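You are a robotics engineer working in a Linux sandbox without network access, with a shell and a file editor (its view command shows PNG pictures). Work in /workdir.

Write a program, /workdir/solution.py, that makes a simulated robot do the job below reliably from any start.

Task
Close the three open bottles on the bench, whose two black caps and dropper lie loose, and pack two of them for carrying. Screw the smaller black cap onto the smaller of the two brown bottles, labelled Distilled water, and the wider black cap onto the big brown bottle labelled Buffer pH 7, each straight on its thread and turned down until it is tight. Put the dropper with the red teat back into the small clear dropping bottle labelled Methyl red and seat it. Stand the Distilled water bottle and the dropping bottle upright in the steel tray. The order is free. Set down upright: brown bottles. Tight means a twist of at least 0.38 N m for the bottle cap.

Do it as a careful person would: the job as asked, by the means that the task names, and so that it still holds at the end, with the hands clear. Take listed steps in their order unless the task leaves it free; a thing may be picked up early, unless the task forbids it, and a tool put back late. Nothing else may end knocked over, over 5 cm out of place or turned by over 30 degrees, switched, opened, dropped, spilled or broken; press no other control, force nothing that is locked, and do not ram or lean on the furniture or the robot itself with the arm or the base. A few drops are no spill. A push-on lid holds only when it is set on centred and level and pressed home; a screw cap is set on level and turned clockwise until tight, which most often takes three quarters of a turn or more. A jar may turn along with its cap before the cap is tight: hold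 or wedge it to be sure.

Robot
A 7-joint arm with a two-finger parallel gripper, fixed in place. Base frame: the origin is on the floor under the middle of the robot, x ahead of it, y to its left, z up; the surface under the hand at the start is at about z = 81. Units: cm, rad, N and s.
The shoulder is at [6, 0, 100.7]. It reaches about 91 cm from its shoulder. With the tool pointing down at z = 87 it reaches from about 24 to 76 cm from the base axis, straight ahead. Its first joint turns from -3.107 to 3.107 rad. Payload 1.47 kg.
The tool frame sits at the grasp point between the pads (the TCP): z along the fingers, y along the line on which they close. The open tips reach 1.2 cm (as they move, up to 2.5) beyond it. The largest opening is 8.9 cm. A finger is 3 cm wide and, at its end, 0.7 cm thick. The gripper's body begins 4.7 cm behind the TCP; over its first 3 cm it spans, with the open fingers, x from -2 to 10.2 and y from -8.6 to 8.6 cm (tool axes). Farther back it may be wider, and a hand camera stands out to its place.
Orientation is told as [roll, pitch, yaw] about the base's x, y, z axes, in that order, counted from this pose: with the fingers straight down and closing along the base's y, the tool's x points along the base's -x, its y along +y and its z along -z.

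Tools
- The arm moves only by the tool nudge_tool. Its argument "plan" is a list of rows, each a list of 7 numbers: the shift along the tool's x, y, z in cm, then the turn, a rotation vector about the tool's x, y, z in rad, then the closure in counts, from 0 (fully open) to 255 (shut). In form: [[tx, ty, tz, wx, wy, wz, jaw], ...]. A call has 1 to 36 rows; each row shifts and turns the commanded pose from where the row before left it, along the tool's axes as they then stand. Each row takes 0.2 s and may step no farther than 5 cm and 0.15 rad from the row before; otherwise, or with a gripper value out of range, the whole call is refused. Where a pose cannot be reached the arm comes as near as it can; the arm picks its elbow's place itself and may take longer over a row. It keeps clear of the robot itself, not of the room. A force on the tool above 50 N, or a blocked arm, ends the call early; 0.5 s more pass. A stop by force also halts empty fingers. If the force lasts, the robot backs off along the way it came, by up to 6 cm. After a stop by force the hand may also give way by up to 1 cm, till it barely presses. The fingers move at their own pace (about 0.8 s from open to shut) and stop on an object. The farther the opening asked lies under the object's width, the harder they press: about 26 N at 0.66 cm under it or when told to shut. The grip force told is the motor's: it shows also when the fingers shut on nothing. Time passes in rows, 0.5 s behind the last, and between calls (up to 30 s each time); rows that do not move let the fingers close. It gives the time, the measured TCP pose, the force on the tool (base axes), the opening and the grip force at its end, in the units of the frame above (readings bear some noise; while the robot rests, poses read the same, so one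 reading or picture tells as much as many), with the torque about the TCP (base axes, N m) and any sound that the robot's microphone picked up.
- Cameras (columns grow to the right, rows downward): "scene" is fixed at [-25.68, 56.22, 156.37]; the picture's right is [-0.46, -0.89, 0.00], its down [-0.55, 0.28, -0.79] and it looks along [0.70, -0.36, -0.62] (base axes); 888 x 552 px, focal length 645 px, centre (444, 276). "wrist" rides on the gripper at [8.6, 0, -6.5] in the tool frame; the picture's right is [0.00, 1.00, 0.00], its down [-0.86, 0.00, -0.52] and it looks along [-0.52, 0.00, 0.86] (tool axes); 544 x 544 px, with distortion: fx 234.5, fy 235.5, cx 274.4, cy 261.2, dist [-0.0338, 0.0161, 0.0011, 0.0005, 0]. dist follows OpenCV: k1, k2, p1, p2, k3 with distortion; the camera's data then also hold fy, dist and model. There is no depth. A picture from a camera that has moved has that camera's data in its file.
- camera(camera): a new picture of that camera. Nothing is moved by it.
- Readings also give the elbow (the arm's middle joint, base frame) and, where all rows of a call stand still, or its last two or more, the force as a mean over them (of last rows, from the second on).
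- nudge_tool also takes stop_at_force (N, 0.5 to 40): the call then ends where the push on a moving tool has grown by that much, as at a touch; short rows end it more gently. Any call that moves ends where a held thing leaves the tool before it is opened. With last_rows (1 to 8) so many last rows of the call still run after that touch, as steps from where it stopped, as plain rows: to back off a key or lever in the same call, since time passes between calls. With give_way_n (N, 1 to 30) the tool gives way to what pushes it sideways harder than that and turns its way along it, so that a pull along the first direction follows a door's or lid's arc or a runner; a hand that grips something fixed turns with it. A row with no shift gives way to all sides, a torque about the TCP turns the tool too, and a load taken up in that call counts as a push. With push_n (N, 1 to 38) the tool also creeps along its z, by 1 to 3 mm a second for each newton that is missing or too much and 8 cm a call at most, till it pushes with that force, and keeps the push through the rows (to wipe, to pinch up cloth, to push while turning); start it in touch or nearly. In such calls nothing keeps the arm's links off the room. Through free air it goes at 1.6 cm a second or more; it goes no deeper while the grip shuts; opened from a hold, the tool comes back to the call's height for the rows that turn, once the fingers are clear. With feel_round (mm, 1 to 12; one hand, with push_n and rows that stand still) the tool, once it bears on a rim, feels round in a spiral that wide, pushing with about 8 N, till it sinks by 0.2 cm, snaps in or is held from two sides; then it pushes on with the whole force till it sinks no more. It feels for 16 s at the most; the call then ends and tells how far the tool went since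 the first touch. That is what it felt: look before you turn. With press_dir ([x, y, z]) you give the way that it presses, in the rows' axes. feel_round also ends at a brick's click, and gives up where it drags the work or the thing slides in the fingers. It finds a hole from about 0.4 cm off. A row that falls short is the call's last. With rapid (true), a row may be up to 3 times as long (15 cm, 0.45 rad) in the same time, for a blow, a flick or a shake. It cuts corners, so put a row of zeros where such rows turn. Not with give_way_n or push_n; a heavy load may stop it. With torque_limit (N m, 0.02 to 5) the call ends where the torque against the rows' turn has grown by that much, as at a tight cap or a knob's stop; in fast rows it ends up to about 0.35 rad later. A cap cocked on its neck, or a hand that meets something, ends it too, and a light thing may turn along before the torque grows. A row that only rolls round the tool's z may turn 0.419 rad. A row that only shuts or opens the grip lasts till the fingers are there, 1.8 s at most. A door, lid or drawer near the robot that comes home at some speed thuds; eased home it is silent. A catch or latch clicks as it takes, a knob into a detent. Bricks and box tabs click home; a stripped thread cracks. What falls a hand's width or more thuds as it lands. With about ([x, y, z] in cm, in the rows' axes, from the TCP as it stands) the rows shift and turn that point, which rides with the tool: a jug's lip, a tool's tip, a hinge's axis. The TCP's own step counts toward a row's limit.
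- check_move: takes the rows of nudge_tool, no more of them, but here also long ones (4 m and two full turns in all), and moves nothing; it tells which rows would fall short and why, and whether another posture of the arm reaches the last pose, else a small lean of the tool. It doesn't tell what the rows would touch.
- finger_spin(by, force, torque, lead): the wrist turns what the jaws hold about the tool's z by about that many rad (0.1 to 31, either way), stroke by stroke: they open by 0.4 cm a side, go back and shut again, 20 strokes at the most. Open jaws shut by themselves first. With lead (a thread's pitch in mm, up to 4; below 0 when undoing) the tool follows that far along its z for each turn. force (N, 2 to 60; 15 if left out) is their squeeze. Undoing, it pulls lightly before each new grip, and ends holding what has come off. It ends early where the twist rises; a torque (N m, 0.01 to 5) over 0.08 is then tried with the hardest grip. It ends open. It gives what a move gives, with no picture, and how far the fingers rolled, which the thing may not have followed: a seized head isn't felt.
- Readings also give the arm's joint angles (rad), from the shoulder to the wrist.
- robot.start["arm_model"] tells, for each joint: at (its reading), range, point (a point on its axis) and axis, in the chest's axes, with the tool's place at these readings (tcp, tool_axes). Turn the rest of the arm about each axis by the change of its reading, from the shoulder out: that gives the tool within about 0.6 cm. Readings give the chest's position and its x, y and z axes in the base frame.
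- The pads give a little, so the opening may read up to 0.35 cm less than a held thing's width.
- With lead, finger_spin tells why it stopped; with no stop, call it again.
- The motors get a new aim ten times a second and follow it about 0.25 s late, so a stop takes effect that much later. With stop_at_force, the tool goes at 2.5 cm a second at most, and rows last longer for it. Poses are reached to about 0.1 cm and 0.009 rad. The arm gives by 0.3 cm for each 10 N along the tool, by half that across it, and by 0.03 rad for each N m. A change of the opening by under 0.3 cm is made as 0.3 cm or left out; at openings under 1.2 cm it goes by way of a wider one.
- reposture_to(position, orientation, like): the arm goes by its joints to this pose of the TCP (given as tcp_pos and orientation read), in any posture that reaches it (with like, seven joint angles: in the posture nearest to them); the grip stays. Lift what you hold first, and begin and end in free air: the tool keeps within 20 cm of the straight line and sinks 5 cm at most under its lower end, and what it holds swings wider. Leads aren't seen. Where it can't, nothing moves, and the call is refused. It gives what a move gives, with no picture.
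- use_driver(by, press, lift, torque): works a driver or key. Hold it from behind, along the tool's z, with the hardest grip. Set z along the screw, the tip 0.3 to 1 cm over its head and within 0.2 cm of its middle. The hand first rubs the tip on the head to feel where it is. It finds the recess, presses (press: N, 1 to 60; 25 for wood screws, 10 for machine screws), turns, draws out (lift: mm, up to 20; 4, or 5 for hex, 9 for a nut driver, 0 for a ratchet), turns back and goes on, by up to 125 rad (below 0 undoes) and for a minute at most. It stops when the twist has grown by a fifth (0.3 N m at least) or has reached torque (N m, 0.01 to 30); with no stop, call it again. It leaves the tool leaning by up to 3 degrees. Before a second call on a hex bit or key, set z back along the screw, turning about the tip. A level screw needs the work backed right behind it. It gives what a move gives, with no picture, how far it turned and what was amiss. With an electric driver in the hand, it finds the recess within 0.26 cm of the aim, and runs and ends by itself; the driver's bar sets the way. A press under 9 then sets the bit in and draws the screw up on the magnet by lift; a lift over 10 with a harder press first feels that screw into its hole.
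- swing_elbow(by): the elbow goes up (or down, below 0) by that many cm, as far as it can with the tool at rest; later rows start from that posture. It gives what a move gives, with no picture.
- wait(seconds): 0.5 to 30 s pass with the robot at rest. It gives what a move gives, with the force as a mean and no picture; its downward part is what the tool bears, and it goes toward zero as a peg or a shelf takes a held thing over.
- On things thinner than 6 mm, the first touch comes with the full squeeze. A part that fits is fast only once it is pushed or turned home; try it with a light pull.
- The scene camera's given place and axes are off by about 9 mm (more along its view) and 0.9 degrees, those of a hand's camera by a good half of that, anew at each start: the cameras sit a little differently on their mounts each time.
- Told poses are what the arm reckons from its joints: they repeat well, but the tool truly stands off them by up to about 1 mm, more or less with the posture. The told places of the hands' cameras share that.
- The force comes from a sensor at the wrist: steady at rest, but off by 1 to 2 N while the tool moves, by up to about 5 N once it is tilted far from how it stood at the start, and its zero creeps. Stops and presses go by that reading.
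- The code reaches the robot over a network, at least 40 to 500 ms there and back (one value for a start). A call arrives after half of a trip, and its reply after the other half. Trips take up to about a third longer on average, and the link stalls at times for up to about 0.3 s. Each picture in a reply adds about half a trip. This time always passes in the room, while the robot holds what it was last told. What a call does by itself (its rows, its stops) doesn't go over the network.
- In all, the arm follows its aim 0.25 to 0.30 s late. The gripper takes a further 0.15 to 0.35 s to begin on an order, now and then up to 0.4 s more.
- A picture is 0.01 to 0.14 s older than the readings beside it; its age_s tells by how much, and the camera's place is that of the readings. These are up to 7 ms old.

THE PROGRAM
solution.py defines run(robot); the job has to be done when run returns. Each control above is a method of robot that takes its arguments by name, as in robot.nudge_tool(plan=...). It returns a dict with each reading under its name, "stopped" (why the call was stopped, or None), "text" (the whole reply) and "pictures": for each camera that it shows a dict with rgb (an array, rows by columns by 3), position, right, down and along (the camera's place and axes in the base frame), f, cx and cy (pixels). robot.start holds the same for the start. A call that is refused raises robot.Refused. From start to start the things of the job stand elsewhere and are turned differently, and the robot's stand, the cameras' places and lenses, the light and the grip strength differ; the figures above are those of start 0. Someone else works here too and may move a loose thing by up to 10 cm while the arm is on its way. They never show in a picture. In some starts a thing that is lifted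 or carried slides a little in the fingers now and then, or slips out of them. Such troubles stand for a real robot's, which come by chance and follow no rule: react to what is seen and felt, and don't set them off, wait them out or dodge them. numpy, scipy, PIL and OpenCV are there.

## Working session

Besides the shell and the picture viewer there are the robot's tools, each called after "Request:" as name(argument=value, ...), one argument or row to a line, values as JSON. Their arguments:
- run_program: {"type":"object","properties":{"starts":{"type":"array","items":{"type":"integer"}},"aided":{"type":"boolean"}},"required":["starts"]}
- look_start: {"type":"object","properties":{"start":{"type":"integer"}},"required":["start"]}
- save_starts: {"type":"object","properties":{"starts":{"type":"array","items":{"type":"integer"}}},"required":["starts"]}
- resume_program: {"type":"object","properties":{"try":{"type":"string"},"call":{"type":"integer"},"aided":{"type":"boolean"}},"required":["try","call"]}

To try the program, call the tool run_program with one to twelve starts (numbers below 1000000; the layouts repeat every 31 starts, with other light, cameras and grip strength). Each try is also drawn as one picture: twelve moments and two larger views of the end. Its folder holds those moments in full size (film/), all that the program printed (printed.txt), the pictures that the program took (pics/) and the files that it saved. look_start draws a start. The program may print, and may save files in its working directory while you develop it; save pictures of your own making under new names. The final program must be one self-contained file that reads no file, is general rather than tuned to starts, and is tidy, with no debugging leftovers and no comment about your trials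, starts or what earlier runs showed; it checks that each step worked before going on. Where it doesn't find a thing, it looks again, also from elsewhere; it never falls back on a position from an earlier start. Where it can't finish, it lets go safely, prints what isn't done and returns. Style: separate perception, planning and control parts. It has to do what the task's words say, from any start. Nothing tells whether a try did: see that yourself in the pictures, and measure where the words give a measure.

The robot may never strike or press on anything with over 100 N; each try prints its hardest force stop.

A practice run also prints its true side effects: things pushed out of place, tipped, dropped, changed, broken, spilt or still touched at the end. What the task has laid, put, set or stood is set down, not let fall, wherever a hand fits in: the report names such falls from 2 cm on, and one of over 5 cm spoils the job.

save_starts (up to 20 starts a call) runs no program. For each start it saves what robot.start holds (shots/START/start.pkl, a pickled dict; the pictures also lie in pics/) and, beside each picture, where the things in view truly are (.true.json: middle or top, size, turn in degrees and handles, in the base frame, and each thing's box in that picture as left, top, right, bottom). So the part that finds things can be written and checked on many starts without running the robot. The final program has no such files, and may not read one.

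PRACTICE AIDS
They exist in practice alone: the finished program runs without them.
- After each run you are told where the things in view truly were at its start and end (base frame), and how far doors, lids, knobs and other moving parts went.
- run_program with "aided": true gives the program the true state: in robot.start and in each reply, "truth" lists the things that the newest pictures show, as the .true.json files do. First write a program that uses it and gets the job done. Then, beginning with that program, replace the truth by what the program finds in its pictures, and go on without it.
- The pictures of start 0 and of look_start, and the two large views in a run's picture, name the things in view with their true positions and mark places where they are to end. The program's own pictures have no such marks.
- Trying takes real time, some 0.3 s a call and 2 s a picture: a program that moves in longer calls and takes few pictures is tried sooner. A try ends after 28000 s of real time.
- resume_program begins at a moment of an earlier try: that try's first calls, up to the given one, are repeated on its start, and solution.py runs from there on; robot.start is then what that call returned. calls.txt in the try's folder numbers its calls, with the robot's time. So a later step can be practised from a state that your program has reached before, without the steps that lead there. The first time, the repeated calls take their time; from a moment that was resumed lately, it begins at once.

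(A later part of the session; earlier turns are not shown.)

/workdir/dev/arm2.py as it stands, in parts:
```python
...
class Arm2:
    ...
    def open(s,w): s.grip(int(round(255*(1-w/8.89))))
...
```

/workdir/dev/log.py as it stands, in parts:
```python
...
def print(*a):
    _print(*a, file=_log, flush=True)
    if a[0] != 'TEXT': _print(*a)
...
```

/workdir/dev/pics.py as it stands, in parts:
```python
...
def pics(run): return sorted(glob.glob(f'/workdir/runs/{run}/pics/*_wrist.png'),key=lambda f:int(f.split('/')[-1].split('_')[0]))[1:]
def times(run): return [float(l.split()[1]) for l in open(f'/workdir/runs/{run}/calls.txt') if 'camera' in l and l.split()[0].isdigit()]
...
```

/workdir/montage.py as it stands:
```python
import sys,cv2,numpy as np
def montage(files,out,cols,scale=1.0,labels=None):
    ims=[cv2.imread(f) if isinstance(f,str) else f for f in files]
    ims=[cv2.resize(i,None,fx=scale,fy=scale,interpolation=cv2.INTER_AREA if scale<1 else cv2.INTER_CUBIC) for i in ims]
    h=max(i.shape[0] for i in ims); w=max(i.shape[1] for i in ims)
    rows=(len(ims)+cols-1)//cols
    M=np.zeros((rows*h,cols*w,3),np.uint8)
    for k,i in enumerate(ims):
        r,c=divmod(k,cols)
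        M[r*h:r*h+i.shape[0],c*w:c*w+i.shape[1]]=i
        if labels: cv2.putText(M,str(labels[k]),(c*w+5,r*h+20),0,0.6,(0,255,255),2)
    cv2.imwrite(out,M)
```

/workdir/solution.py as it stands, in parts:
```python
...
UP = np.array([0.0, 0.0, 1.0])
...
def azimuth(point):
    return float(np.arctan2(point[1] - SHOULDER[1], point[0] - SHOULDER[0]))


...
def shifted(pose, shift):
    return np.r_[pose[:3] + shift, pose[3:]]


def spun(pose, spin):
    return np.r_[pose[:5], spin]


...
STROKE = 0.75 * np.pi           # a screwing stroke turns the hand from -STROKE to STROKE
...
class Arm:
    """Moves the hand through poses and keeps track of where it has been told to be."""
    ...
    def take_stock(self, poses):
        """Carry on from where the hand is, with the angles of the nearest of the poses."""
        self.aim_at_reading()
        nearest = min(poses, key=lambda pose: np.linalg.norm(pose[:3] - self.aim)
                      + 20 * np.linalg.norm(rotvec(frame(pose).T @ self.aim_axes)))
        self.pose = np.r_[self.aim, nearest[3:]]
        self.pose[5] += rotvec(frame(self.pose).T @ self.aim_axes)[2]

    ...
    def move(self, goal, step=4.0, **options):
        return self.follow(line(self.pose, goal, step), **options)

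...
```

```bash
cd /workdir; grep -n -B12 -A14 feel_round runs/016_start0/solution.py | cut -c1-200 | head -70; cat runs/016_start0/printed.txt | cut -c1-260 | tail -30
```

```text
134-def run(robot):
135-    a=Arm2(robot,ST0); R=a.R
136-    def st(tag):
137-        r=robot.camera(camera='wrist'); T=[t for t in r['truth'] if 'centre' in t and np.hypot(t['centre'][0]-49.4,t['centre'][1]-4.8)<3]
138-        ex=[x[:110] for x in a.last['text'].split('\n')[13:] if not x.startswith(('mean','stopped in'))]
139-        print(tag,a.last['t'],a.last['tcp_pos'],a.last['wrist_force'],[(t['centre'],t['tilt']) for t in T],ex,(a.last['stopped'] or '')[:150] if tag=='feel' else ''); return np.array(T[0]['centre'
140-    c=st('0')
141-    for off in ([0.15,0,0],[0,0.2,0],[0.3,0,0],[0,-0.35,0]):
142-        p=c+R@off; print(off)
143-        a.go([p[0],p[1],103.8],R); a.go([p[0],p[1],100.5],step=0.15,stop_at_force=4); st('touch')
144-        a.raw([[0]*6]*5,push_n=9); st('push')
145-        if a.p[2]>102:
146:            a.raw([[0]*6]*5,push_n=9,feel_round=5); st('feel')
147-        a.raw([[0,0,-0.5,0,0,0]]*8); c=st('up')
0 21.1 [49.37, 4.84, 103.99] [-0.4, -0.1, 0.1] [([49.4, 4.8, 90.6], 0), ([49.3, 4.9, 102.5], 1)] [] 
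[0.15, 0, 0]
touch 24.4 [49.3, 4.82, 103.01] [0.0, 0.5, 0.9] [([49.4, 4.8, 90.6], 0), ([49.3, 4.8, 101.6], 1)] [] 
push 26.2 [49.34, 4.84, 102.99] [-1.8, -0.5, 9.7] [([49.4, 4.8, 90.6], 0), ([49.3, 4.8, 101.5], 0)] [] 
feel 43.1 [49.73, 5.2, 103.11] [-1.3, -2.1, 7.8] [([49.8, 5.0, 90.7], 2), ([49.7, 5.2, 101.6], 0)] ['chest axes: [[1.0, 0.0, 0.0002], [0.0, 1.0, 0.0001], [-0.0002, -0.0001, 1.0]]'] 
up 45.4 [49.64, 5.35, 106.56] [-0.1, 0.0, 0.2] [([49.5, 4.8, 90.6], 0), ([49.6, 5.4, 105.1], 0)] [] 
[0, 0.2, 0]
touch 48.9 [49.64, 4.99, 103.0] [-0.3, -0.1, 1.0] [([49.5, 4.8, 90.6], 0), ([49.6, 5.0, 101.6], 0)] [] 
push 50.6 [49.66, 5.01, 102.99] [-0.7, -1.0, 7.9] [([49.5, 4.8, 90.6], 0), ([49.7, 5.0, 101.5], 0)] [] 
feel 67.5 [49.32, 5.25, 102.97] [1.3, -2.0, 7.4] [([49.5, 4.7, 90.6], 0), ([49.3, 5.3, 101.5], 0)] ['chest axes: [[1.0, 0.0, 0.0001], [0.0, 1.0, 0.0001], [-0.0001, -0.0001, 1.0]]'] 
up 69.8 [49.12, 5.38, 106.42] [-0.3, -0.2, 0.1] [([49.5, 4.7, 90.6], 0), ([49.1, 5.4, 105.0], 0)] [] 
[0.3, 0, 0]
touch 73.2 [49.29, 4.84, 103.0] [-0.4, -0.4, 0.9] [([49.5, 4.7, 90.6], 0), ([49.2, 4.9, 101.6], 1)] [] 
push 74.9 [49.3, 4.83, 102.98] [-1.8, 0.6, 9.8] [([49.5, 4.7, 90.6], 0), ([49.3, 4.8, 101.5], 0)] [] 
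feel 91.8 [49.44, 5.28, 103.1] [-0.9, -2.6, 7.9] [([49.7, 5.2, 90.8], 3), ([49.4, 5.3, 101.7], 0)] ['chest axes: [[1.0, 0.0, 0.0001], [0.0, 1.0, 0.0001], [-0.0001, -0.0001, 1.0]]'] 
up 94.1 [49.38, 5.5, 106.62] [0.1, -0.7, 0.2] [([49.5, 4.7, 90.6], 0), ([49.3, 5.5, 105.2], 0)] [] 
[0, -0.35, 0]
touch 97.4 [49.41, 4.31, 102.98] [-0.3, -0.4, 1.1] [([49.5, 4.7, 90.6], 0), ([49.4, 4.3, 101.6], 0)] [] 
push 99.2 [49.44, 4.32, 102.96] [-1.1, -1.4, 8.1] [([49.5, 4.7, 90.6], 0), ([49.4, 4.3, 101.5], 0)] [] 
feel 116.1 [49.74, 4.76, 103.08] [-1.3, -2.2, 8.7] [([49.6, 5.2, 90.7], 2), ([49.7, 4.8, 101.6], 1)] ['chest axes: [[1.0, 0.0, 0.0002], [0.0, 1.0, 0.0001], [-0.0002, -0.0001, 1.0]]'] 
up 118.4 [49.67, 4.83, 106.52] [-0.2, -0.6, 0.3] [([49.5, 4.8, 90.6], 0), ([49.7, 4.9, 105.1], 1)] [] 
```

```bash
cd /workdir; for s in 317 355 319 345 311; do echo "--- $s"; grep -v "^found\|^peck [1-9]\|^  \|^<run\|Traceback\|^$" runs/042_start$s/log.txt | awk '/== screw_cap Buffer/{f=1} /== pack|== insert|== bring/{f=0} f' | grep -B3 "^took 4\|^peck 0\|^thread\|^stroke" | grep "^took 4\|^peck 0\|^thread\|^stroke\|^measure Buffer bottle 1" | cut -c1-110 | tr '\n' '|' | sed 's/|took/\ntook/g; s/stopped in row[^|]*//g' | grep peck; done
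```

```text
--- 317
took 4.29 27.7|measure Buffer bottle 1 [18.65 51.25] [-0.05  0.05] 0.35|peck 0 [ 0.01 -0.04 -0.12]
took 4.29 28.1|measure Buffer bottle 1 [18.6  51.25] [-0.1   0.05] 0.36|peck 0 [ 0.   -0.05 -0.13]
took 4.29 27.9|measure Buffer bottle 1 [18.6  51.25] [-0.15  0.05] 0.37|peck 0 [-0.03  0.04 -0.08]
took 4.29 27.4|measure Buffer bottle 1 [18.6  51.25] [-0.1   0.05] 0.36|peck 0 [-0.01 -0.   -0.11]
took 4.29 27.2|measure Buffer bottle 1 [18.6  51.25] [-0.1   0.05] 0.36|peck 0 [ 0.02  0.04 -0.89]|thread [-0.01  0.05 -2.19] |stroke 4.33 |
--- 355
took 4.28 27.5|measure Buffer bottle 1 [11.7  62.15] [-0.05 -0.05] 0.31|peck 0 [-0.04 -0.01 -0.05]
took 4.28 27.5|measure Buffer bottle 1 [11.75 62.15] [ 0.   -0.05] 0.31|peck 0 [-0.04  0.05 -0.1 ]
took 4.28 28.1|measure Buffer bottle 1 [11.75 62.15] [ 0.   -0.05] 0.31|peck 0 [ 0.05 -0.02 -0.08]
took 4.28 28.0|measure Buffer bottle 1 [11.65 62.15] [-0.1  -0.05] 0.31|peck 0 [ 0.02  0.05 -0.03]
took 4.28 27.6|measure Buffer bottle 1 [11.74 62.16] [ 0.   -0.05] 0.31|peck 0 [-0.02 -0.01 -0.09]
took 4.28 27.7|measure Buffer bottle 1 [11.7  62.15] [-0.05 -0.05] 0.33|peck 0 [-0.01  0.02 -0.88]|thread [ 0.02 -0.02 -2.15] |stroke 4.32 |
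--- 319
took 4.29 27.4|measure Buffer bottle 1 [14.8  42.35] [-0.05  0.  ] 0.34|peck 0 [-0.    0.01 -0.64]|thread [ 0.23  0.06 -0.96] |measure Buffer bottle 1 [14.85 42.35] [0. 0.] 0.34|peck 0 [-0.    0.01 -0.87]|thread [ 0.03  0.04 -2.19] |stroke 4.32 |
--- 345
took 4.28 20.6|measure Buffer bottle 1 [22.2  60.25] [-0.1   0.05] 0.4|peck 0 [ 0.04 -0.04 -0.31]|thread [ 0.26  0.   -0.83] |measure Buffer bottle 1 [22.2  60.25] [-0.1   0.05] 0.4|peck 0 [-0.02 -0.03 -1.02]|thread [-0.02  0.02 -2.51] |stroke 4.32 |
--- 311
took 4.28 28.1|measure Buffer bottle 1 [18.65 62.3 ] [-0.05  0.  ] 0.35|peck 0 [ 0.01  0.02 -0.29]|thread [ 0.04 -0.   -2.55] |stroke 4.33 |
```

```bash
cd /workdir; cat > dev/t_grip.py <<'EOF'
import sys,re,glob,numpy as np
def arr(s): return np.array(s.split(),float)
for f in sorted(sum((glob.glob(f'runs/{r}*/trace.txt') for r in sys.argv[1:]),[])):
    L=[]
    for l in open(f):
        m=re.match(r'([\d.]+) call (\d+) (\[.*?\])? ?(\{.*?\}) tcp \[(.*?)\] aim \[(.*?)\] aimtilt \[(.*?)\] F \[(.*?)\] M \[(.*?)\] w ([\d.]+) ([\d.]+) ?(.*)',l)
        if m: L.append((float(m[1]),int(m[2]),m[3],m[4],arr(m[5]),arr(m[6]),arr(m[7]),arr(m[8]),arr(m[9]),float(m[10]),float(m[11]),m[12]))
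    last=None; out=[]
    for i,x in enumerate(L):
        if x[9]>4.0 and x[9]<4.4 and x[10]>10 and L[i-1][10]<5 and x[4][2]<90: last=(x,L[i-1],L[i+1]); fresh=True
        if last and '1.5' in x[3] and fresh:
            fresh=False
            print(f[5:17],'t',x[0],'grip z',last[1][4][2],last[0][4][2],'F',last[0][7],'M',last[0][8],'w',last[0][9],'->',x[9],'peck z',x[4][2],'diff %.2f'%(x[4][2]-last[0][4][2]),'F',x[7],'M',x[8], 'stop' if x[11] else '')
EOF
python dev/t_grip.py 042
```

```text
042_start311 t 263.6 grip z 84.11 84.11 F [0.  0.3 0.3] M [-0.04  0.02 -0.02] w 4.28 -> 4.25 peck z 106.26 diff 22.15 F [0.6 0.1 0.3] M [-0.05  0.01 -0.02] stop
042_start313 t 267.8 grip z 84.23 84.22 F [-0.1 -0.1  0.3] M [ 0.   -0.01 -0.01] w 4.29 -> 4.29 peck z 106.52 diff 22.30 F [ 0.2 -0.2  0.8] M [0.01 0.02 0.  ] stop
042_start315 t 299.4 grip z 84.23 84.23 F [-0.2  0.   0.2] M [-0.01 -0.03  0.  ] w 4.28 -> 4.28 peck z 106.54 diff 22.31 F [ 0.  -0.3  0.1] M [0.01 0.   0.01] stop
042_start316 t 269.9 grip z 84.18 84.17 F [-0.1  0.2  0.5] M [-0.03 -0.02 -0.01] w 4.28 -> 4.24 peck z 106.44 diff 22.27 F [0.2 0.2 0.8] M [-0.05  0.03  0.  ] stop
042_start317 t 273.1 grip z 84.22 84.23 F [0.3 0.4 0.3] M [-0.06  0.05 -0.01] w 4.29 -> 4.29 peck z 106.53 diff 22.30 F [0.1 0.  0.6] M [-0.01  0.03 -0.01] stop
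042_start317 t 614.2 grip z 84.21 84.2 F [0.5 0.4 0.4] M [-0.06  0.1  -0.03] w 4.29 -> 4.29 peck z 106.52 diff 22.32 F [0.3 0.2 0.7] M [-0.05  0.07 -0.03] stop
042_start317 t 957.8 grip z 84.25 84.25 F [-0.1  0.2  0.5] M [-0.01  0.01 -0.01] w 4.29 -> 4.29 peck z 106.57 diff 22.32 F [ 0.2 -0.1  1.4] M [ 0.    0.07 -0.01] stop
042_start317 t 2168.3 grip z 84.23 84.23 F [ 0.6 -0.7  0.3] M [ 0.13  0.1  -0.01] w 4.29 -> 4.29 peck z 106.54 diff 22.31 F [ 0.4 -0.5  0.4] M [ 0.07  0.06 -0.01] stop
042_start317 t 2505.5 grip z 84.29 84.28 F [-0.3 -0.5 -0.2] M [ 0.09 -0.03 -0.02] w 4.29 -> 4.29 peck z 105.76 diff 21.48 F [ 0.  -0.7 -0.1] M [ 0.12  0.   -0.01] 
042_start318 t 332.9 grip z 84.09 84.08 F [ 0.1 -0.2  0.3] M [0.02 0.02 0.  ] w 4.29 -> 4.22 peck z 106.3 diff 22.22 F [ 0.  -0.3  0.2] M [0.01 0.   0.  ] stop
042_start319 t 311.9 grip z 84.2 84.19 F [ 0.2  0.1 -0.2] M [-0.01  0.03  0.02] w 4.29 -> 4.25 peck z 105.97 diff 21.78 F [ 0.   0.  -0.3] M [-0.01  0.    0.02] stop
042_start319 t 572.4 grip z 84.21 84.23 F [-0.1  0.  -0.2] M [-0.01 -0.02  0.02] w 4.25 -> 4.16 peck z 105.74 diff 21.51 F [ 0.  -0.2 -0.2] M [0.03 0.   0.02] 
042_start343 t 346.6 grip z 84.15 84.14 F [ 0.  -0.2  0.6] M [0.03 0.01 0.01] w 4.29 -> 4.29 peck z 106.43 diff 22.29 F [0.2 0.1 1.3] M [0.   0.   0.01] stop
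042_start345 t 321.8 grip z 84.18 84.17 F [ 0.3  0.  -0.2] M [0.   0.05 0.  ] w 4.28 -> 4.23 peck z 106.27 diff 22.10 F [ 0.4 -0.1  0.8] M [0.01 0.03 0.  ] stop
042_start345 t 641.0 grip z 84.18 84.19 F [ 0.  -0.5  0.4] M [0.07 0.01 0.01] w 4.17 -> 4.12 peck z 105.56 diff 21.37 F [0.5 0.  0.3] M [0.   0.08 0.  ] 
042_start352 t 403.7 grip z 84.25 84.24 F [-0.1  0.   0.5] M [ 0.01 -0.01  0.  ] w 4.29 -> 4.29 peck z 106.55 diff 22.31 F [-0.1 -0.2  0.8] M [ 0.01 -0.01  0.  ] stop
042_start355 t 308.4 grip z 84.31 84.3 F [ 0.4 -1.   0. ] M [ 0.15  0.06 -0.01] w 4.28 -> 4.28 peck z 106.6 diff 22.30 F [ 0.4 -0.8  0.4] M [0.09 0.05 0.  ] stop
042_start355 t 655.4 grip z 84.25 84.25 F [-0.4 -0.6  0.4] M [ 0.11 -0.06 -0.01] w 4.28 -> 4.28 peck z 106.55 diff 22.30 F [-0.1 -0.2  1.1] M [ 0.02 -0.03  0.  ] stop
042_start355 t 1003.0 grip z 84.25 84.24 F [ 0.1 -0.7  0.4] M [ 0.12  0.03 -0.01] w 4.28 -> 4.28 peck z 106.57 diff 22.33 F [-0.3 -0.8  0.3] M [ 0.15 -0.04  0.  ] stop
042_start355 t 1933.6 grip z 84.32 84.33 F [ 0.6 -0.5  1.9] M [ 0.1   0.06 -0.01] w 4.28 -> 4.28 peck z 106.62 diff 22.29 F [-0.2 -0.3 -0.3] M [ 0.04 -0.01 -0.02] stop
042_start355 t 2277.8 grip z 84.25 84.26 F [-0.3  0.1  0. ] M [ 0.01 -0.03 -0.01] w 4.28 -> 4.28 peck z 106.56 diff 22.30 F [-0.1  0.   0.3] M [ 0.02 -0.01 -0.01] stop
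042_start355 t 2624.4 grip z 84.3 84.29 F [ 0.2 -0.4  0.1] M [ 0.1   0.06 -0.01] w 4.28 -> 4.28 peck z 105.77 diff 21.48 F [ 0.2 -0.3 -0.1] M [0.09 0.07 0.  ] 
042_start364 t 485.8 grip z 84.12 84.11 F [0.6 0.6 0.3] M [-0.09  0.09  0.01] w 4.28 -> 4.23 peck z 106.28 diff 22.17 F [0.3 0.6 0.8] M [-0.1   0.07  0.01] stop
```

```bash
cd /workdir; awk '$2>262 && $2<276' runs/042_start317/calls.txt; awk '$1>262 && $1<274' runs/042_start317/trace.txt | cut -c1-200
cat > dev/exp_peck.py <<'EOF'

def run(robot):
    arm = Arm(robot); p = arm.tcp
    arm.take_stock([np.r_[p, azimuth(p), 0.0, -STROKE]])
    rim = np.r_[p[:2], 106.65, azimuth(p), 0.0, arm.pose[5]]
    print('pose', arm.pose)
    for t in robot.camera(camera='wrist').get('truth', []):
        if 'cap' in t['name'] or 'reagent' in t['name']: print(t)
    for ds in (0, 7.5, 15, 22.5):
        rows = []
        for y in np.arange(2, -3, -1) * 0.06:
            row = ''
            for x in np.arange(-2, 3) * 0.06:
                over = spun(shifted(rim, np.r_[x, y, 0]), rim[5] + np.radians(ds))
                arm.move(shifted(over, 0.4 * UP), step=1.0)
                stop = arm.move(shifted(over, -0.7 * UP), step=0.1, stop_at_force=1.5)
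                d = arm.tcp - rim[:3]
                row += ' %3d,%3d%s' % (round(d[0] * 100), round(d[1] * 100), ' . ' if stop else ' IN')
                arm.move(shifted(over, 0.4 * UP), step=1.0)
            rows.append(row)
        print('spin', ds, arm.opening); print('\n'.join(rows))
EOF
cat src/{a_head,b_geom,c1_view,c2_find,c3_scene,d_plan,e_arm,f_job}.py dev/log.py dev/exp_peck.py > solution.py
```

```text
136 263.0 s nudge_tool
137 263.1 s camera
138 266.9 s nudge_tool
139 267.0 s camera
140 269.2 s nudge_tool
141 269.2 s camera
142 270.4 s nudge_tool
143 273.1 s nudge_tool
144 273.9 s nudge_tool
145 274.8 s nudge_tool
263.0 call 13 [  0.02   0.44   0.19   0.04   0.01  -0.11 255.  ] {} tcp [ 17.33  45.33 110.63] aim [ 17.3   45.34 110.69] aimtilt [-0. -0. -0.] F [ 0.4 -0.2  0. ] M [-0.01  0.04  0.01] w 4.29 27.4 
266.9 call 15 [  0.43   0.09   0.07   0.    -0.04  -0.11 255.  ] {} tcp [ 20.23  50.83 112.83] aim [ 20.22  50.83 112.8 ] aimtilt [-0.  0.  0.] F [0.  0.4 0.3] M [-0.06  0.   -0.01] w 4.29 27.8 
269.2 call 7 [  0.23   0.01   0.61  -0.     0.    -0.11 255.  ] {} tcp [ 18.65  51.22 108.69] aim [ 18.7   51.2  108.65] aimtilt [0. 0. 0.] F [0.2 0.3 0.5] M [-0.05  0.02 -0.01] w 4.29 27.9 
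270.4 call 2 [ -0.01  -0.02   0.67   0.     0.     0.   255.  ] {} tcp [ 18.68  51.24 107.4 ] aim [ 18.7   51.2  107.35] aimtilt [-0.  0. -0.] F [0.2 0.  0.1] M [-0.01  0.04 -0.01] w 4.29 28.0 
273.1 call 18 [  0.    -0.02   0.12  -0.     0.    -0.   255.  ] {'stop_at_force': 1.5} tcp [ 18.71  51.16 106.53] aim [ 18.7   51.2  105.65] aimtilt [-0.  0. -0.] F [0.1 0.  0.6] M [-0.01  0.03 -0.01
273.9 call 1 [ -0.   -0.   -0.5  -0.    0.   -0.  255. ] {} tcp [ 18.7   51.17 107.04] aim [ 18.71  51.16 107.03] aimtilt [-0.  0. -0.] F [0.1 0.3 0. ] M [-0.05  0.02 -0.02] w 4.29 27.6 
```

Request:
resume_program(
  try="042_start317",
  call=141,
  aided=true,
)

```text
start 317: the program ran to its end; ended at 760 s after 301 calls; force stops 0; side effects: none; picture: runs/043_start317/film.png
truly, at the start (base frame, cm): reagent bottle middle [52.5, 9.8, 90.6], turned 148.0 degrees; reagent bottle middle [18.6, 51.2, 92.3], turned 144.0 degrees; dropping bottle middle [30.8, 19.9, 85.2], turned -156.0 degrees; steel tray top [46.6, 48.1, 81.3], turned -45.0 degrees
truly, at the end (base frame, cm): reagent bottle middle [52.6, 9.9, 90.6], turned 137.0 degrees; reagent bottle middle [18.6, 51.2, 92.3], turned 144.0 degrees; dropping bottle middle [30.8, 19.9, 85.2], turned -156.0 degrees; steel tray top [46.6, 48.1, 81.3], turned -45.0 degrees; bottle cap middle [36.0, 57.9, 83.1], turned -38.0 degrees; dropper middle [27.3, 34.4, 82.1], turned -45.0 degrees; stirrer plate stir dial middle [7.6, 76.3, 86.0], turned to 0.0 degrees (shut 0.0, open 180.0); bath beaker middle [36.0, 74.3, 87.3], turned -75.0 degrees; steel tray middle [46.6, 48.1, 83.1], turned -45.0 degrees; sponge middle [-7.1, 67.9, 82.6]; porcelain pestle middle [47.4, 64.4, 82.3], turned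 -45.0 degrees; stirrer plate heat dial middle [1.3, 82.6, 86.0], turned to 270.0 degrees (shut 270.0, open 0.0); stirrer plate middle [14.4, 89.4, 86.0], turned -45.0 degrees
truly, parts that move: end socket cover turns from 0 (shut) to 140 (open) degrees: -0 at the start, -0 to -0 on the way, -0 at the end; end cupboard right drawer slides from 0 (shut) to 360 (open) mm: 0 at the start, 0 to 0 on the way, 0 at the end; stirrer plate stir dial turns from 0 (shut) to 180 (open) degrees: 0 at the start, 0 to 0 on the way, 0 at the end; stirrer plate heat dial turns from 270 (shut) to 0 (open) degrees: 270 at the start, 270 to 270 on the way, 270 at the end
pose [ 18.65  51.21 108.71   1.33   0.    -2.35]
{'name': 'reagent bottle', 'centre': [52.6, 9.9, 90.6], 'size': [8.0, 8.0, 19.2], 'yaw': 137.0, 'tilt': 0, 'foot_top_z': [81.0, 100.2]}
{'name': 'reagent bottle', 'centre': [18.6, 51.2, 92.3], 'size': [10.0, 10.0, 22.7], 'yaw': 144.0, 'tilt': 0, 'foot_top_z': [81.0, 103.7]}
{'name': 'bottle cap', 'centre': [18.7, 51.2, 107.2], 'size': [4.3, 4.3, 2.7], 'yaw': -14.0, 'tilt': 0, 'foot_top_z': [105.9, 108.6]}
spin 0 8.84
 -10, 11 IN  -3, 14 IN  -2, 14 IN   9, 18 IN  10, 13 IN
 -13,  5 IN -11,  6 IN   7,  6 IN   6, 11 IN  11,  7 IN
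  -9,  1 IN  -5,  8 IN  -1,  8 IN   7, -1 IN  17,  5 IN
 -11, -5 IN  -9, -6 IN  -2, -6 IN   4, -2 IN  16, -8 IN
 -13, -9 IN  -2, -7 IN  -1,-13 IN   9,-12 IN  13, -8 IN
spin 7.5 8.84
 -15, 13 IN  -8, 12 IN   2, 14 IN  11, 13 IN  14, 10 IN
  -9,  3 IN -10,  6 IN   2,  9 IN   3,  8 IN  15,  5 IN
  -8,  0 IN  -5,  4 IN   3,  2 IN  10,  2 IN  14,  5 IN
  -7, -1 IN  -7, -3 IN  -1, -3 IN  10, -2 IN  12, -7 IN
  -9, -6 IN  -2,-13 IN  -5,-11 IN   6,-11 IN  12,-12 IN
spin 15 8.84
 -12,  9 IN  -3, 15 IN  -1, 13 IN   9, 10 IN  11, 10 IN
 -12,  5 IN  -1,  6 IN  -5,  2 IN  11,  7 IN  15,  8 IN
 -14,  0 IN  -3,  1 IN  -2,  1 IN   7,  4 IN  11,  0 IN
 -12, -7 IN  -3, -5 IN   5, -5 IN   4, -3 IN  16, -1 IN
 -14, -9 IN -11, -7 IN   2,-14 IN   9,-10 IN   9, -8 IN
spin 22.5 8.84
 -13, 11 IN  -5, 19 IN  -3, 12 IN   8, 13 IN  11, 15 IN
 -17,  8 IN  -6,  7 IN   6,  0 IN   1,  6 IN  12, 10 IN
  -9,  0 IN  -8, -3 IN   6,  2 IN   6,  1 IN  14,  2 IN
  -7, -6 IN  -2, -7 IN  -6, -5 IN   8, -5 IN  15, -1 IN
 -13,-13 IN  -4, -7 IN   5,-12 IN   8, -9 IN   9,-10 IN
```

```bash
cd /workdir; sed -i 's/arm = Arm(robot); p = arm.tcp/arm = Arm(robot); arm.jaw = 255; p = arm.tcp/' dev/exp_peck.py; cat src/{a_head,b_geom,c1_view,c2_find,c3_scene,d_plan,e_arm,f_job}.py dev/log.py dev/exp_peck.py > solution.py
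```

```text
(no output)
```

Request:
resume_program(
  try="042_start317",
  call=141,
  aided=true,
)

```text
start 317: the program ran to its end; ended at 689 s after 301 calls; force stops 0; side effects: stock solution/cap is still touched; picture: runs/044_start317/film.png
truly, at the start (base frame, cm): reagent bottle middle [52.5, 9.8, 90.6], turned 148.0 degrees; reagent bottle middle [18.6, 51.2, 92.3], turned 144.0 degrees; dropping bottle middle [30.8, 19.9, 85.2], turned -156.0 degrees; steel tray top [46.6, 48.1, 81.3], turned -45.0 degrees
truly, at the end (base frame, cm): reagent bottle middle [52.6, 9.9, 90.6], turned 137.0 degrees; reagent bottle middle [18.6, 51.2, 92.3], turned 144.0 degrees; dropping bottle middle [30.8, 19.9, 85.2], turned -156.0 degrees; steel tray top [46.6, 48.1, 81.3], turned -45.0 degrees; bottle cap middle [18.8, 51.1, 105.6], turned -37.0 degrees; dropper middle [27.3, 34.4, 82.1], turned -45.0 degrees; stirrer plate stir dial middle [7.6, 76.3, 86.0], turned to 0.0 degrees (shut 0.0, open 180.0); bath beaker middle [36.0, 74.3, 87.3], turned -75.0 degrees; steel tray middle [46.6, 48.1, 83.1], turned -45.0 degrees; sponge middle [-7.1, 67.9, 82.6]; porcelain pestle middle [47.4, 64.4, 82.3], turned -45.0 degrees; stirrer plate heat dial middle [1.3, 82.6, 86.0], turned to 270.0 degrees (shut 270.0, open 0.0); stirrer plate middle [14.4, 89.4, 86.0], turned -45.0 degrees
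truly, parts that move: stirrer plate stir dial turns from 0 (shut) to 180 (open) degrees: 0 at the start, 0 to 0 on the way, 0 at the end; stirrer plate heat dial turns from 270 (shut) to 0 (open) degrees: 270 at the start, 270 to 270 on the way, 270 at the end
pose [ 18.65  51.21 108.72   1.33   0.    -2.35]
{'name': 'reagent bottle', 'centre': [52.6, 9.9, 90.6], 'size': [8.0, 8.0, 19.2], 'yaw': 137.0, 'tilt': 0, 'foot_top_z': [81.0, 100.2]}
{'name': 'reagent bottle', 'centre': [18.6, 51.2, 92.3], 'size': [10.0, 10.0, 22.7], 'yaw': 144.0, 'tilt': 0, 'foot_top_z': [81.0, 103.7]}
{'name': 'bottle cap', 'centre': [18.7, 51.2, 107.2], 'size': [4.3, 4.3, 2.7], 'yaw': -14.0, 'tilt': 0, 'foot_top_z': [105.9, 108.6]}
spin 0 4.29
 -12, 10 .    0, 13 .    3, 13 .    3, 12 .   16, 12 . 
 -16,  7 .   -6,  8 .    2,  2 .    5,  3 .   13,  5 . 
 -13,  0 .   -6,  1 .    6,  3 .    8,  3 .   16,  0 . 
 -12, -4 .   -2, -4 .    0, -9 .   10, -9 .    6, -8 . 
 -13,-13 .   -5,-16 .    6,-15 .   10,-14 .   11,-10 . 
spin 7.5 4.29
 -10, 11 .   -6,  6 .    2, 15 .    8, 13 .   14, 12 . 
 -11,  4 .   -8,  7 .    2,  9 .    3, -3 .   18,  2 . 
 -15, -7 .   -7, -2 IN  -2,  0 IN   8,  0 .    6,  0 . 
 -14, -7 .   -4, -5 IN   2, -5 .    5, -4 .    7,-14 . 
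  -7,-14 .   -4,-13 .   -7,-15 .    5,-10 .   14, -8 . 
spin 15 4.29
 -15, 11 .   -6, 12 .   -1, 12 .    8, 13 .   11, 12 . 
 -13,  4 .   -8,  6 .    2,  7 .    8,  9 .   17, 11 . 
 -15,  1 .   -6, -2 IN   2,  1 IN   8, -3 .   11,  2 . 
  -9, -9 IN  -4, -3 IN   0, -4 IN  -1, -6 IN  12, -6 . 
  -8,-19 .   -2, -5 IN  -1,-16 .    5,-12 .    8,-12 . 
spin 22.5 4.29
 -10, 10 IN -10,  8 IN   0, 10 IN   5, 11 .   15, 14 . 
 -13,  6 IN  -8, 10 IN  -6,  8 IN  12,  1 .   17,  8 . 
  -9,  2 IN -11, -2 IN  -1,  4 IN  12, -4 .   15,  1 . 
  -8, -5 IN  -8, -8 IN   4, -6 IN   4, -4 IN  12,-10 . 
 -10, -6 IN  -4, -9 IN   4, -9 IN   5,-11 IN  15,-13 .
```

```bash
cd /workdir; cat dev/pics.py | head -40; for s in 319 345 311 317; do awk '/stop_at_force.: 1.5/ && $0 ~ /w 4\./ {print FILENAME, $1; exit}' runs/042_start$s/trace.txt; done; ls runs/042_start319/pics | head -5
```

```text
"""usage: pics.py run first count [cols scale crop(x0,y0,x1,y1)] : montage of the program's pictures by their order"""
import sys,glob; sys.path.insert(0,'/workdir')
from montage import *
def pics(run): return sorted(glob.glob(f'/workdir/runs/{run}/pics/*_wrist.png'),key=lambda f:int(f.split('/')[-1].split('_')[0]))[1:]
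def times(run): return [float(l.split()[1]) for l in open(f'/workdir/runs/{run}/calls.txt') if 'camera' in l and l.split()[0].isdigit()]
def at(run,t):
    T=times(run); return pics(run)[int(np.argmin(np.abs(np.array(T)-t)))]
def gam(i,g=0.55): return (255*(i/255.)**g).astype(np.uint8)
runs/042_start319/trace.txt 311.9
runs/042_start345/trace.txt 321.8
runs/042_start311/trace.txt 263.6
runs/042_start317/trace.txt 273.1
000_scene.json
000_scene.png
000_wrist.json
000_wrist.png
004_wrist.json
```

```bash
cd /workdir; cat > /tmp/v.py <<'EOF'
import sys; sys.path.insert(0,'/workdir/dev'); from pics import *
import cv2
ims=[];lab=[]
for s,t in ((319,311.9),(345,321.8),(311,263.6),(317,273.1)):
    run=f'042_start{s}'; T=np.array(times(run)); k=int(np.where(T<t)[0][-1])
    for j in (k-3,k-2,k-1,k):
        im=cv2.imread(pics(run)[j])[230:400,190:360]; ims.append(cv2.resize(gam(im,0.45),None,fx=1.8,fy=1.8,interpolation=cv2.INTER_CUBIC)); lab.append(f'{s} {T[j]}')
montage(ims,'view/a.png',4,1.0,lab)
EOF
python /tmp/v.py
```

```text
(no output)
```

View /workdir/view/a.png

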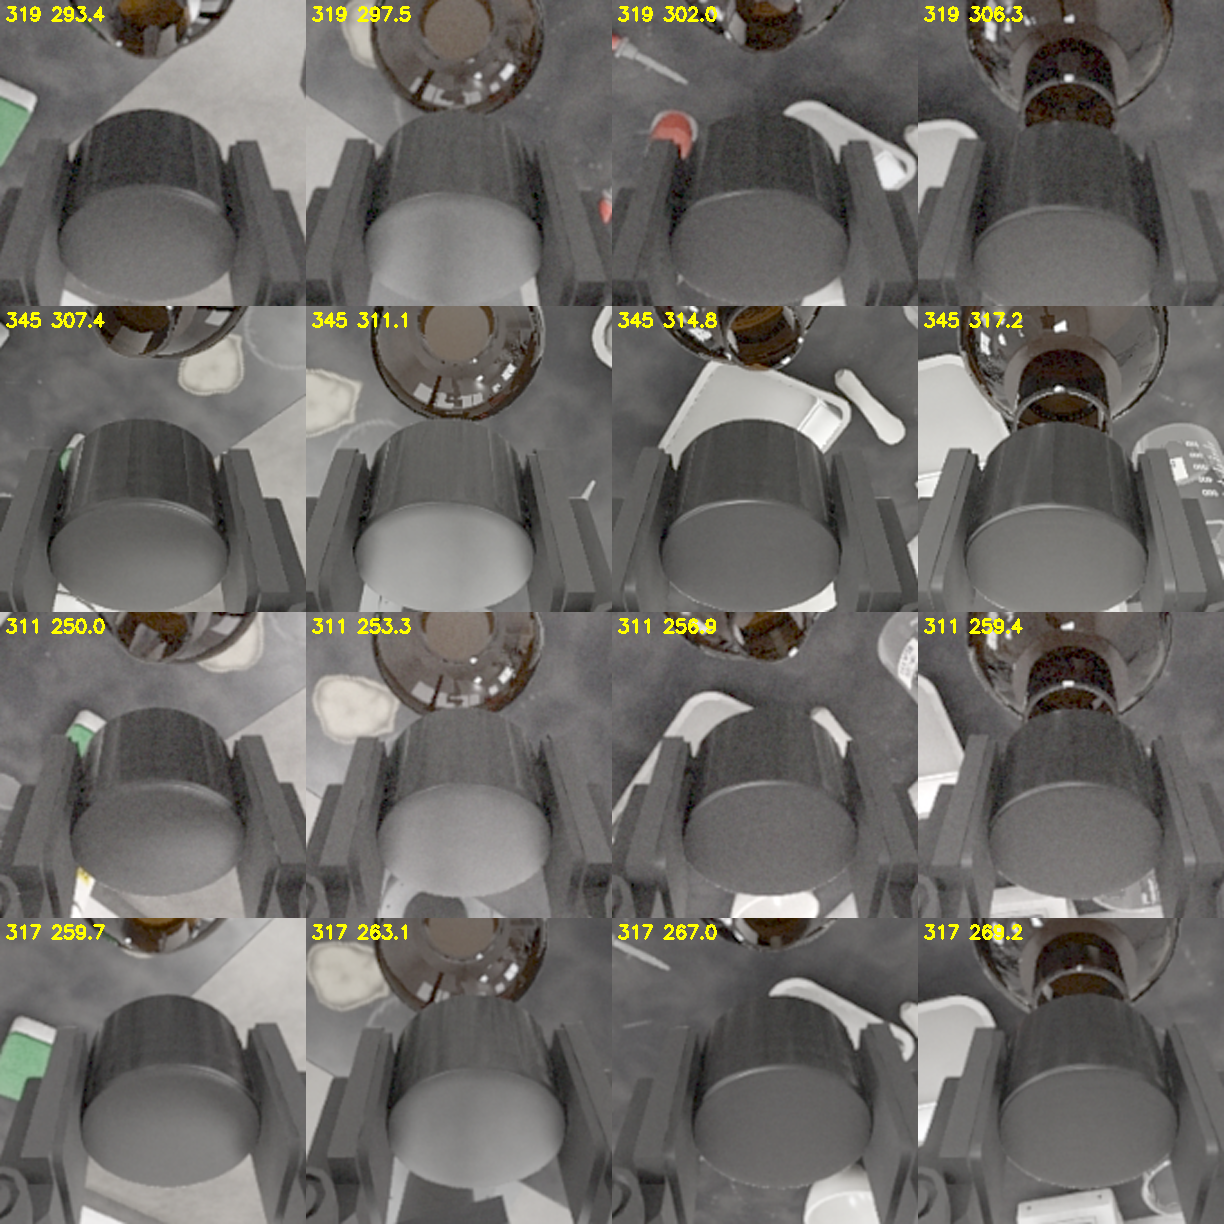

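```bash
cd /workdir; cat > dev/exp_peck.py <<'EOF'

def run(robot):
    arm = Arm(robot); arm.jaw = 255; p = arm.tcp
    arm.take_stock([np.r_[p, azimuth(p), 0.0, -STROKE]])
    rim = np.r_[p[:2] + [-0.04, -0.02], 106.65, azimuth(p), 0.0, arm.pose[5]]
    for ds in np.arange(0, 95, 3.75):
        row = ''
        for x, y in ((0, 0), (0.08, 0), (0, 0.08)):
            over = spun(shifted(rim, np.r_[x, y, 0]), rim[5] + np.radians(ds))
            arm.move(shifted(over, 0.4 * UP), step=1.0)
            stop = arm.move(shifted(over, -0.7 * UP), step=0.1, stop_at_force=1.5)
            d = arm.tcp - rim[:3]
            row += ' %3d,%3d%s' % (round(d[0] * 100), round(d[1] * 100), ' . ' if stop else ' IN')
            arm.move(shifted(over, 0.4 * UP), step=1.0)
        print(ds, row)
EOF
cat src/{a_head,b_geom,c1_view,c2_find,c3_scene,d_plan,e_arm,f_job}.py dev/log.py dev/exp_peck.py > solution.py
```

```text
(no output)
```

Request:
resume_program(
  try="042_start317",
  call=141,
  aided=true,
)

```text
start 317: the program ran to its end; ended at 605 s after 234 calls; force stops 0; side effects: stock solution/cap is still touched; picture: runs/045_start317/film.png
truly, at the start (base frame, cm): reagent bottle middle [52.5, 9.8, 90.6], turned 148.0 degrees; reagent bottle middle [18.6, 51.2, 92.3], turned 144.0 degrees; dropping bottle middle [30.8, 19.9, 85.2], turned -156.0 degrees; steel tray top [46.6, 48.1, 81.3], turned -45.0 degrees
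truly, at the end (base frame, cm): reagent bottle middle [52.6, 9.9, 90.6], turned 137.0 degrees; reagent bottle middle [18.6, 51.2, 92.3], turned 144.0 degrees; dropping bottle middle [30.8, 19.9, 85.2], turned -156.0 degrees; steel tray top [46.6, 48.1, 81.3], turned -45.0 degrees; bottle cap middle [18.7, 51.2, 105.5], turned -108.0 degrees; dropper middle [27.3, 34.4, 82.1], turned -45.0 degrees; stirrer plate stir dial middle [7.6, 76.3, 86.0], turned to 0.0 degrees (shut 0.0, open 180.0); bath beaker middle [36.0, 74.3, 87.3], turned -75.0 degrees; steel tray middle [46.6, 48.1, 83.1], turned -45.0 degrees; sponge middle [-7.1, 67.9, 82.6]; porcelain pestle middle [47.4, 64.4, 82.3], turned -45.0 degrees; stirrer plate heat dial middle [1.3, 82.6, 86.0], turned to 270.0 degrees (shut 270.0, open 0.0); stirrer plate middle [14.4, 89.4, 86.0], turned -45.0 degrees
truly, parts that move: stirrer plate stir dial turns from 0 (shut) to 180 (open) degrees: 0 at the start, 0 to 0 on the way, 0 at the end; stirrer plate heat dial turns from 270 (shut) to 0 (open) degrees: 270 at the start, 270 to 270 on the way, 270 at the end
0.0    0, -1 .   10,  0 .    1,  6 . 
3.75    0,  5 .    9,  0 .    6,  9 . 
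7.5   -5,  7 .    9,  3 .    4,  5 . 
11.25   -5,  1 IN   4,  1 IN   0,  8 . 
15.0    2, -1 IN  13,  0 .   -1,  6 . 
18.75    1,  3 IN  12,  1 IN  -1,  8 IN
22.5   -1,  3 IN  11,  4 IN  -4, 10 IN
26.25    4, -2 IN   7,  3 IN   3,  9 IN
30.0    0,  2 IN  10,  4 .   -4,  5 IN
33.75    3,  8 .    8, -4 .    0,  9 . 
37.5    4, -5 .    3,  4 .    4,  6 . 
41.25    1,  0 .   11, -4 .   -3,  8 . 
45.0   -2, -3 .    4,  3 .    1,  9 . 
48.75    0, -2 .    7,  2 .   -2,  7 . 
52.5    4,  1 .   10,  0 .    3, 11 . 
56.25   -3, -6 .   10,  3 .    0,  9 IN
60.0    6, -4 .   10,  0 .   -1,  9 IN
63.75    2,  3 IN   6,  0 IN  -4,  8 IN
67.5    2, -1 IN  12,  0 IN   0, 11 IN
71.25   -4,  2 IN   7,  0 IN  -1,  8 IN
75.0    0, -1 IN   9,  0 .    1,  8 IN
78.75    1,  5 IN   7, -8 .    5,  8 IN
82.5   -2, -3 .    9,  2 .   -3,  9 . 
86.25   -5, -4 .    5,  2 .    3, 10 IN
90.0   -5,  3 .   14,  1 .    3,  9 IN
93.75    0,  0 .    8,  2 .   -3,  7 .
```

```bash
cd /workdir; for s in 345 313; do echo "--- $s"; grep -v "^go\|^found\|^peck\|^  \|^<run\|Traceback\|^$" runs/042_start$s/log.txt | awk '/== insert/{f=1} /== pack/{f=0} f' | cut -c1-150; done; grep -h "^vial below" runs/04[02]*/log.txt | tr '\n' ' '; echo; grep -h "^held dropper" runs/04[02]*/log.txt | cut -d' ' -f3- | tr '\n' '|'
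```

```text
--- 345
== insert_dropper dropping bottle 909.0
measure dropping bottle 3 [63.68 49.85] [0.  0.1] 0.16
measure dropper 3 [27.25 41.4 ] [ 0.05 -0.  ] 0.88
measure dropper 1 [27.45 41.65] [0.2  0.25] 0.88
took 1.43 21.1
inward [7.99 8.   6.02] [ 4.47 15.67]
held dropper -0.0 -0.05 0.37
vial below 0.0
Looking again: the dropping bottle is no longer where it was. 978.6
put back [0.12 0.1  0.1 ] [ 0.7 -0.1  0.2]
== insert_dropper dropping bottle 1038.3
measure dropping bottle 3 [61.8  44.15] [ 0.   -0.05] 0.38
measure dropper 3 [27.2  41.45] [-0. -0.] 0.88
measure dropper 1 [27.45 41.7 ] [0.25 0.25] 0.88
took 1.43 20.2
inward [7.93 8.05 5.99] [ 4.47 15.67]
held dropper 0.18 -0.3 0.03
Looking again: the dropper hangs askew in the fingers. 1111.8
put back [0.04 0.02 0.87] [ 0.8 -0.4  0.2]
== insert_dropper dropping bottle 1170.3
measure dropping bottle 3 [61.8  44.15] [ 0.   -0.05] 0.36
measure dropper 3 [26.8 41.5] [-0.05 -0.05] 0.77
measure dropper 1 [27.05 41.95] [0.25 0.45] 0.78
took 1.4 21.2
inward [ 7.97 10.    6.01] [ 4.22 16.82]
held dropper 0.13 -0.05 0.35
vial below 0.78461295
load [-4.02 -0.02  2.97  0.65] [-9.36 -0.05  4.48  0.2 ]
into mouth None [ 0.02 -0.1   2.27]
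seated stopped in row 33: the force on the tool changed by as much  [ 0.02 -0.02  0.05] False
Looking again: the dropper did not snap in. 1262.1
put back [ 0.16  0.05 -0.18] [ 0.6  0.4 -0.3]
== insert_dropper dropping bottle 1325.2
measure dropping bottle 3 [61.77 44.13] [-0.05 -0.05] 0.34
measure dropper 3 [26.95 41.55] [-0.05 -0.  ] 0.77
measure dropper 1 [27.2 41.9] [0.25 0.35] 0.77
took 1.4 20.8
inward [8.03 8.01 5.99] [ 4.37 15.6 ]
held dropper 0.08 0.0 0.34
vial below 0.79515886
load [-4.07  0.    2.77  0.65] [-9.48  0.    4.03  0.2 ]
into mouth None [0.05 0.2  2.34]
TEXT 1415.9 stopped in row 33: the force on the tool changed by as much as was asked; the commanded pose now lies on the row's line, as far along as t
seated stopped in row 33: the force on the tool changed by as much  [0.04 0.05 0.07] True
--- 313
== insert_dropper dropping bottle 461.8
measure dropping bottle 3 [73.95 36.9 ] [-0.05 -0.1 ] 0.34
measure dropper 3 [34.35 34.35] [-0.05 -0.05] 0.89
measure dropper 1 [34.45 34.6 ] [0.1  0.25] 0.88
took 1.45 25.0
inward [7.96 8.12 6.02] [ 4.52 15.76]
held dropper 0.25 0.4 0.05
Looking again: the dropper hangs askew in the fingers. 534.9
put back [0.07 0.03 0.85] [ 0.4 -0.8  1.8]
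== insert_dropper dropping bottle 590.8
measure dropping bottle 3 [74.   36.95] [ 0.   -0.05] 0.36
measure dropper 3 [33.85 34.5 ] [ 0.   -0.05] 0.89
measure dropper 1 [33.9 34.7] [0.05 0.2 ] 0.88
took 1.39 25.1
inward [8.04 9.95 5.95] [ 4.25 16.88]
held dropper -0.01 0.15 0.34
vial below 0.81405944
load [-4.15  0.08  2.35  0.65] [-9.65  0.15  3.12  0.2 ]
into mouth None [0.02 0.02 2.12]
TEXT 692.1 stopped in row 35: the force on the tool changed by as much as was asked; the commanded pose now lies on the row's line, as far along as th
seated stopped in row 35: the force on the tool changed by as much  [ 0.02 -0.   -0.11] True
vial below 0.72830945 vial below 0.5742832 vial below 0.78951836 vial below 0.74343204 vial below 0.9529918 vial below 0.8369929 vial below 0.7576873 vial below 0.81405944 vial below 0.53463113 vial below 0.7165502 vial below 0.8068998 vial below 0.78141624 vial below 0.80997086 vial below 0.8054804 vial below 0.0 vial below 0.78461295 vial below 0.79515886 vial below 0.7929545 vial below 0.76611996 vial below 0.52560085 
0.02 0.15 0.36|-0.0 0.1 0.35|-0.01 -0.1 0.34|-0.02 -0.1 0.33|0.01 0.15 0.36|-0.02 -0.05 0.32|0.01 -0.1 0.37|0.25 0.4 0.05|-0.01 0.15 0.34|-0.01 0.1 0.31|0.1 0.05 0.33|-0.01 0.1 0.33|0.01 -0.05 0.37|-0.01 0.0 0.31|-0.02 -0.2 0.32|-0.0 -0.05 0.37|0.18 -0.3 0.03|0.13 -0.05 0.35|0.08 0.0 0.34|-0.02 0.1 0.33|-0.01 0.05 0.39|-0.01 0.0 0.38|
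```

```bash
cd /workdir; grep -h "stop_at_force': 12.0" runs/042_start*/trace.txt | grep "call 3[0-9]" | sed 's/\[[^]]*255\. *\]//; s/aimtilt \[[^]]*\]//; s/stopped in row.*//' | cut -c1-190; awk '$1>1250 && $1<1270' runs/042_start345/trace.txt | cut -c1-270
```

```text
677.7 call 35  {'stop_at_force': 12.0} tcp [33.93 34.99 92.3 ] aim [33.91 34.95 90.97]  F [ 1.2 -0.4  3.7] M [-0.18 -0.08  0.14] w 1.4 28.1 
692.1 call 35  {'stop_at_force': 12.0} tcp [73.74 35.22 92.22] aim [73.72 35.22 91.03]  F [0.8 0.2 0.7] M [ 0.12 -0.05  0.08] w 1.39 25.0 
607.8 call 35  {'stop_at_force': 12.0} tcp [46.24  3.78 92.19] aim [46.22  3.89 91.04]  F [-0.7  0.6  1. ] M [ 0.01 -0.1  -0.01] w 1.43 27.3 
598.9 call 35  {'stop_at_force': 12.0} tcp [62.65 -1.15 92.36] aim [62.54 -1.12 91.19]  F [ 0.2 -0.1  0.6] M [ 0.04 -0.01  0.04] w 1.4 27.6 
1722.7 call 35  {'stop_at_force': 12.0} tcp [30.94 18.11 92.24] aim [30.88 18.16 91.04]  F [ 1.   0.3 -0.4] M [0.14 0.02 0.15] w 1.45 27.5 
635.7 call 35  {'stop_at_force': 12.0} tcp [32.43 25.86 92.19] aim [32.42 25.82 90.94]  F [-0.5 -0.2 -0.6] M [ 0.05  0.03 -0.03] w 1.41 20.8 
880.9 call 35  {'stop_at_force': 12.0} tcp [37.85 26.05 92.28] aim [37.79 26.15 91.  ]  F [-0.2 -0.7  0.5] M [0.02 0.   0.02] w 1.41 28.1 
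765.3 call 35  {'stop_at_force': 12.0} tcp [55.3  26.9  92.25] aim [55.3  26.93 90.9 ]  F [ 0.2 -1.4 -0.3] M [0.27 0.03 0.14] w 1.43 28.2 
1262.1 call 35  {'stop_at_force': 12.0} tcp [62.04 42.37 92.56] aim [62.02 42.39 91.21]  F [0.9 1.6 2.8] M [-0.23  0.02  0.13] w 1.4 21.1 
1415.9 call 35  {'stop_at_force': 12.0} tcp [61.99 42.42 92.5 ] aim [61.95 42.37 91.13]  F [0.5 1.4 2.2] M [-0.16  0.02  0.11] w 1.4 21.3 
768.2 call 35  {'stop_at_force': 12.0} tcp [32.92 26.95 92.18] aim [32.89 27.04 90.96]  F [-0.3 -0.2  0.2] M [ 0.18  0.02 -0.01] w 1.41 27.9 
3055.5 call 35  {'stop_at_force': 12.0} tcp [57.73 37.41 92.25] aim [57.66 37.38 91.03]  F [ 1.5  0.4 -0.7] M [0.25 0.03 0.24] w 1.45 27.6 
911.3 call 35  {'stop_at_force': 12.0} tcp [69.59 42.27 92.1 ] aim [69.54 42.31 90.95]  F [0.  0.3 1.1] M [-0.01 -0.03 -0.01] w 1.43 23.9 
1255.0 call 34 [ -0.21  -0.02   0.05  -0.     0.     0.   255.  ] {'stop_at_force': 2.0} tcp [62.04 42.29 94.78] aim [62.02 42.39 94.71] aimtilt [-0.01  0.01 -0.  ] F [0.5 1.1 0.6] M [-0.2   0.03  0.1 ] w 1.4 20.8 
1262.1 call 35 [ -0.11  -0.     0.08  -0.     0.    -0.   255.  ] {'stop_at_force': 12.0} tcp [62.04 42.37 92.56] aim [62.02 42.39 91.21] aimtilt [ 0.   -0.01  0.  ] F [0.9 1.6 2.8] M [-0.23  0.02  0.13] w 1.4 21.1 stopped in row 33: the force on the tool changed b
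1264.8 call 10 [  0.94   0.    -0.26   0.    -0.01   0.   255.  ] {} tcp [ 62.04  42.43 102.22] aim [ 62.04  42.37 102.29] aimtilt [ 0.    0.01 -0.  ] F [0.2 1.1 0.5] M [-0.2   0.02  0.07] w 1.4 21.4 
1265.7 call 0  {'by': 20.0} tcp [ 62.04  42.43 102.2 ] aim [ 62.04  42.39 102.26] aimtilt [ 0.    0.01 -0.  ] F [0.3 1.2 0.6] M [-0.21  0.03  0.07] w 1.4 21.0 
```

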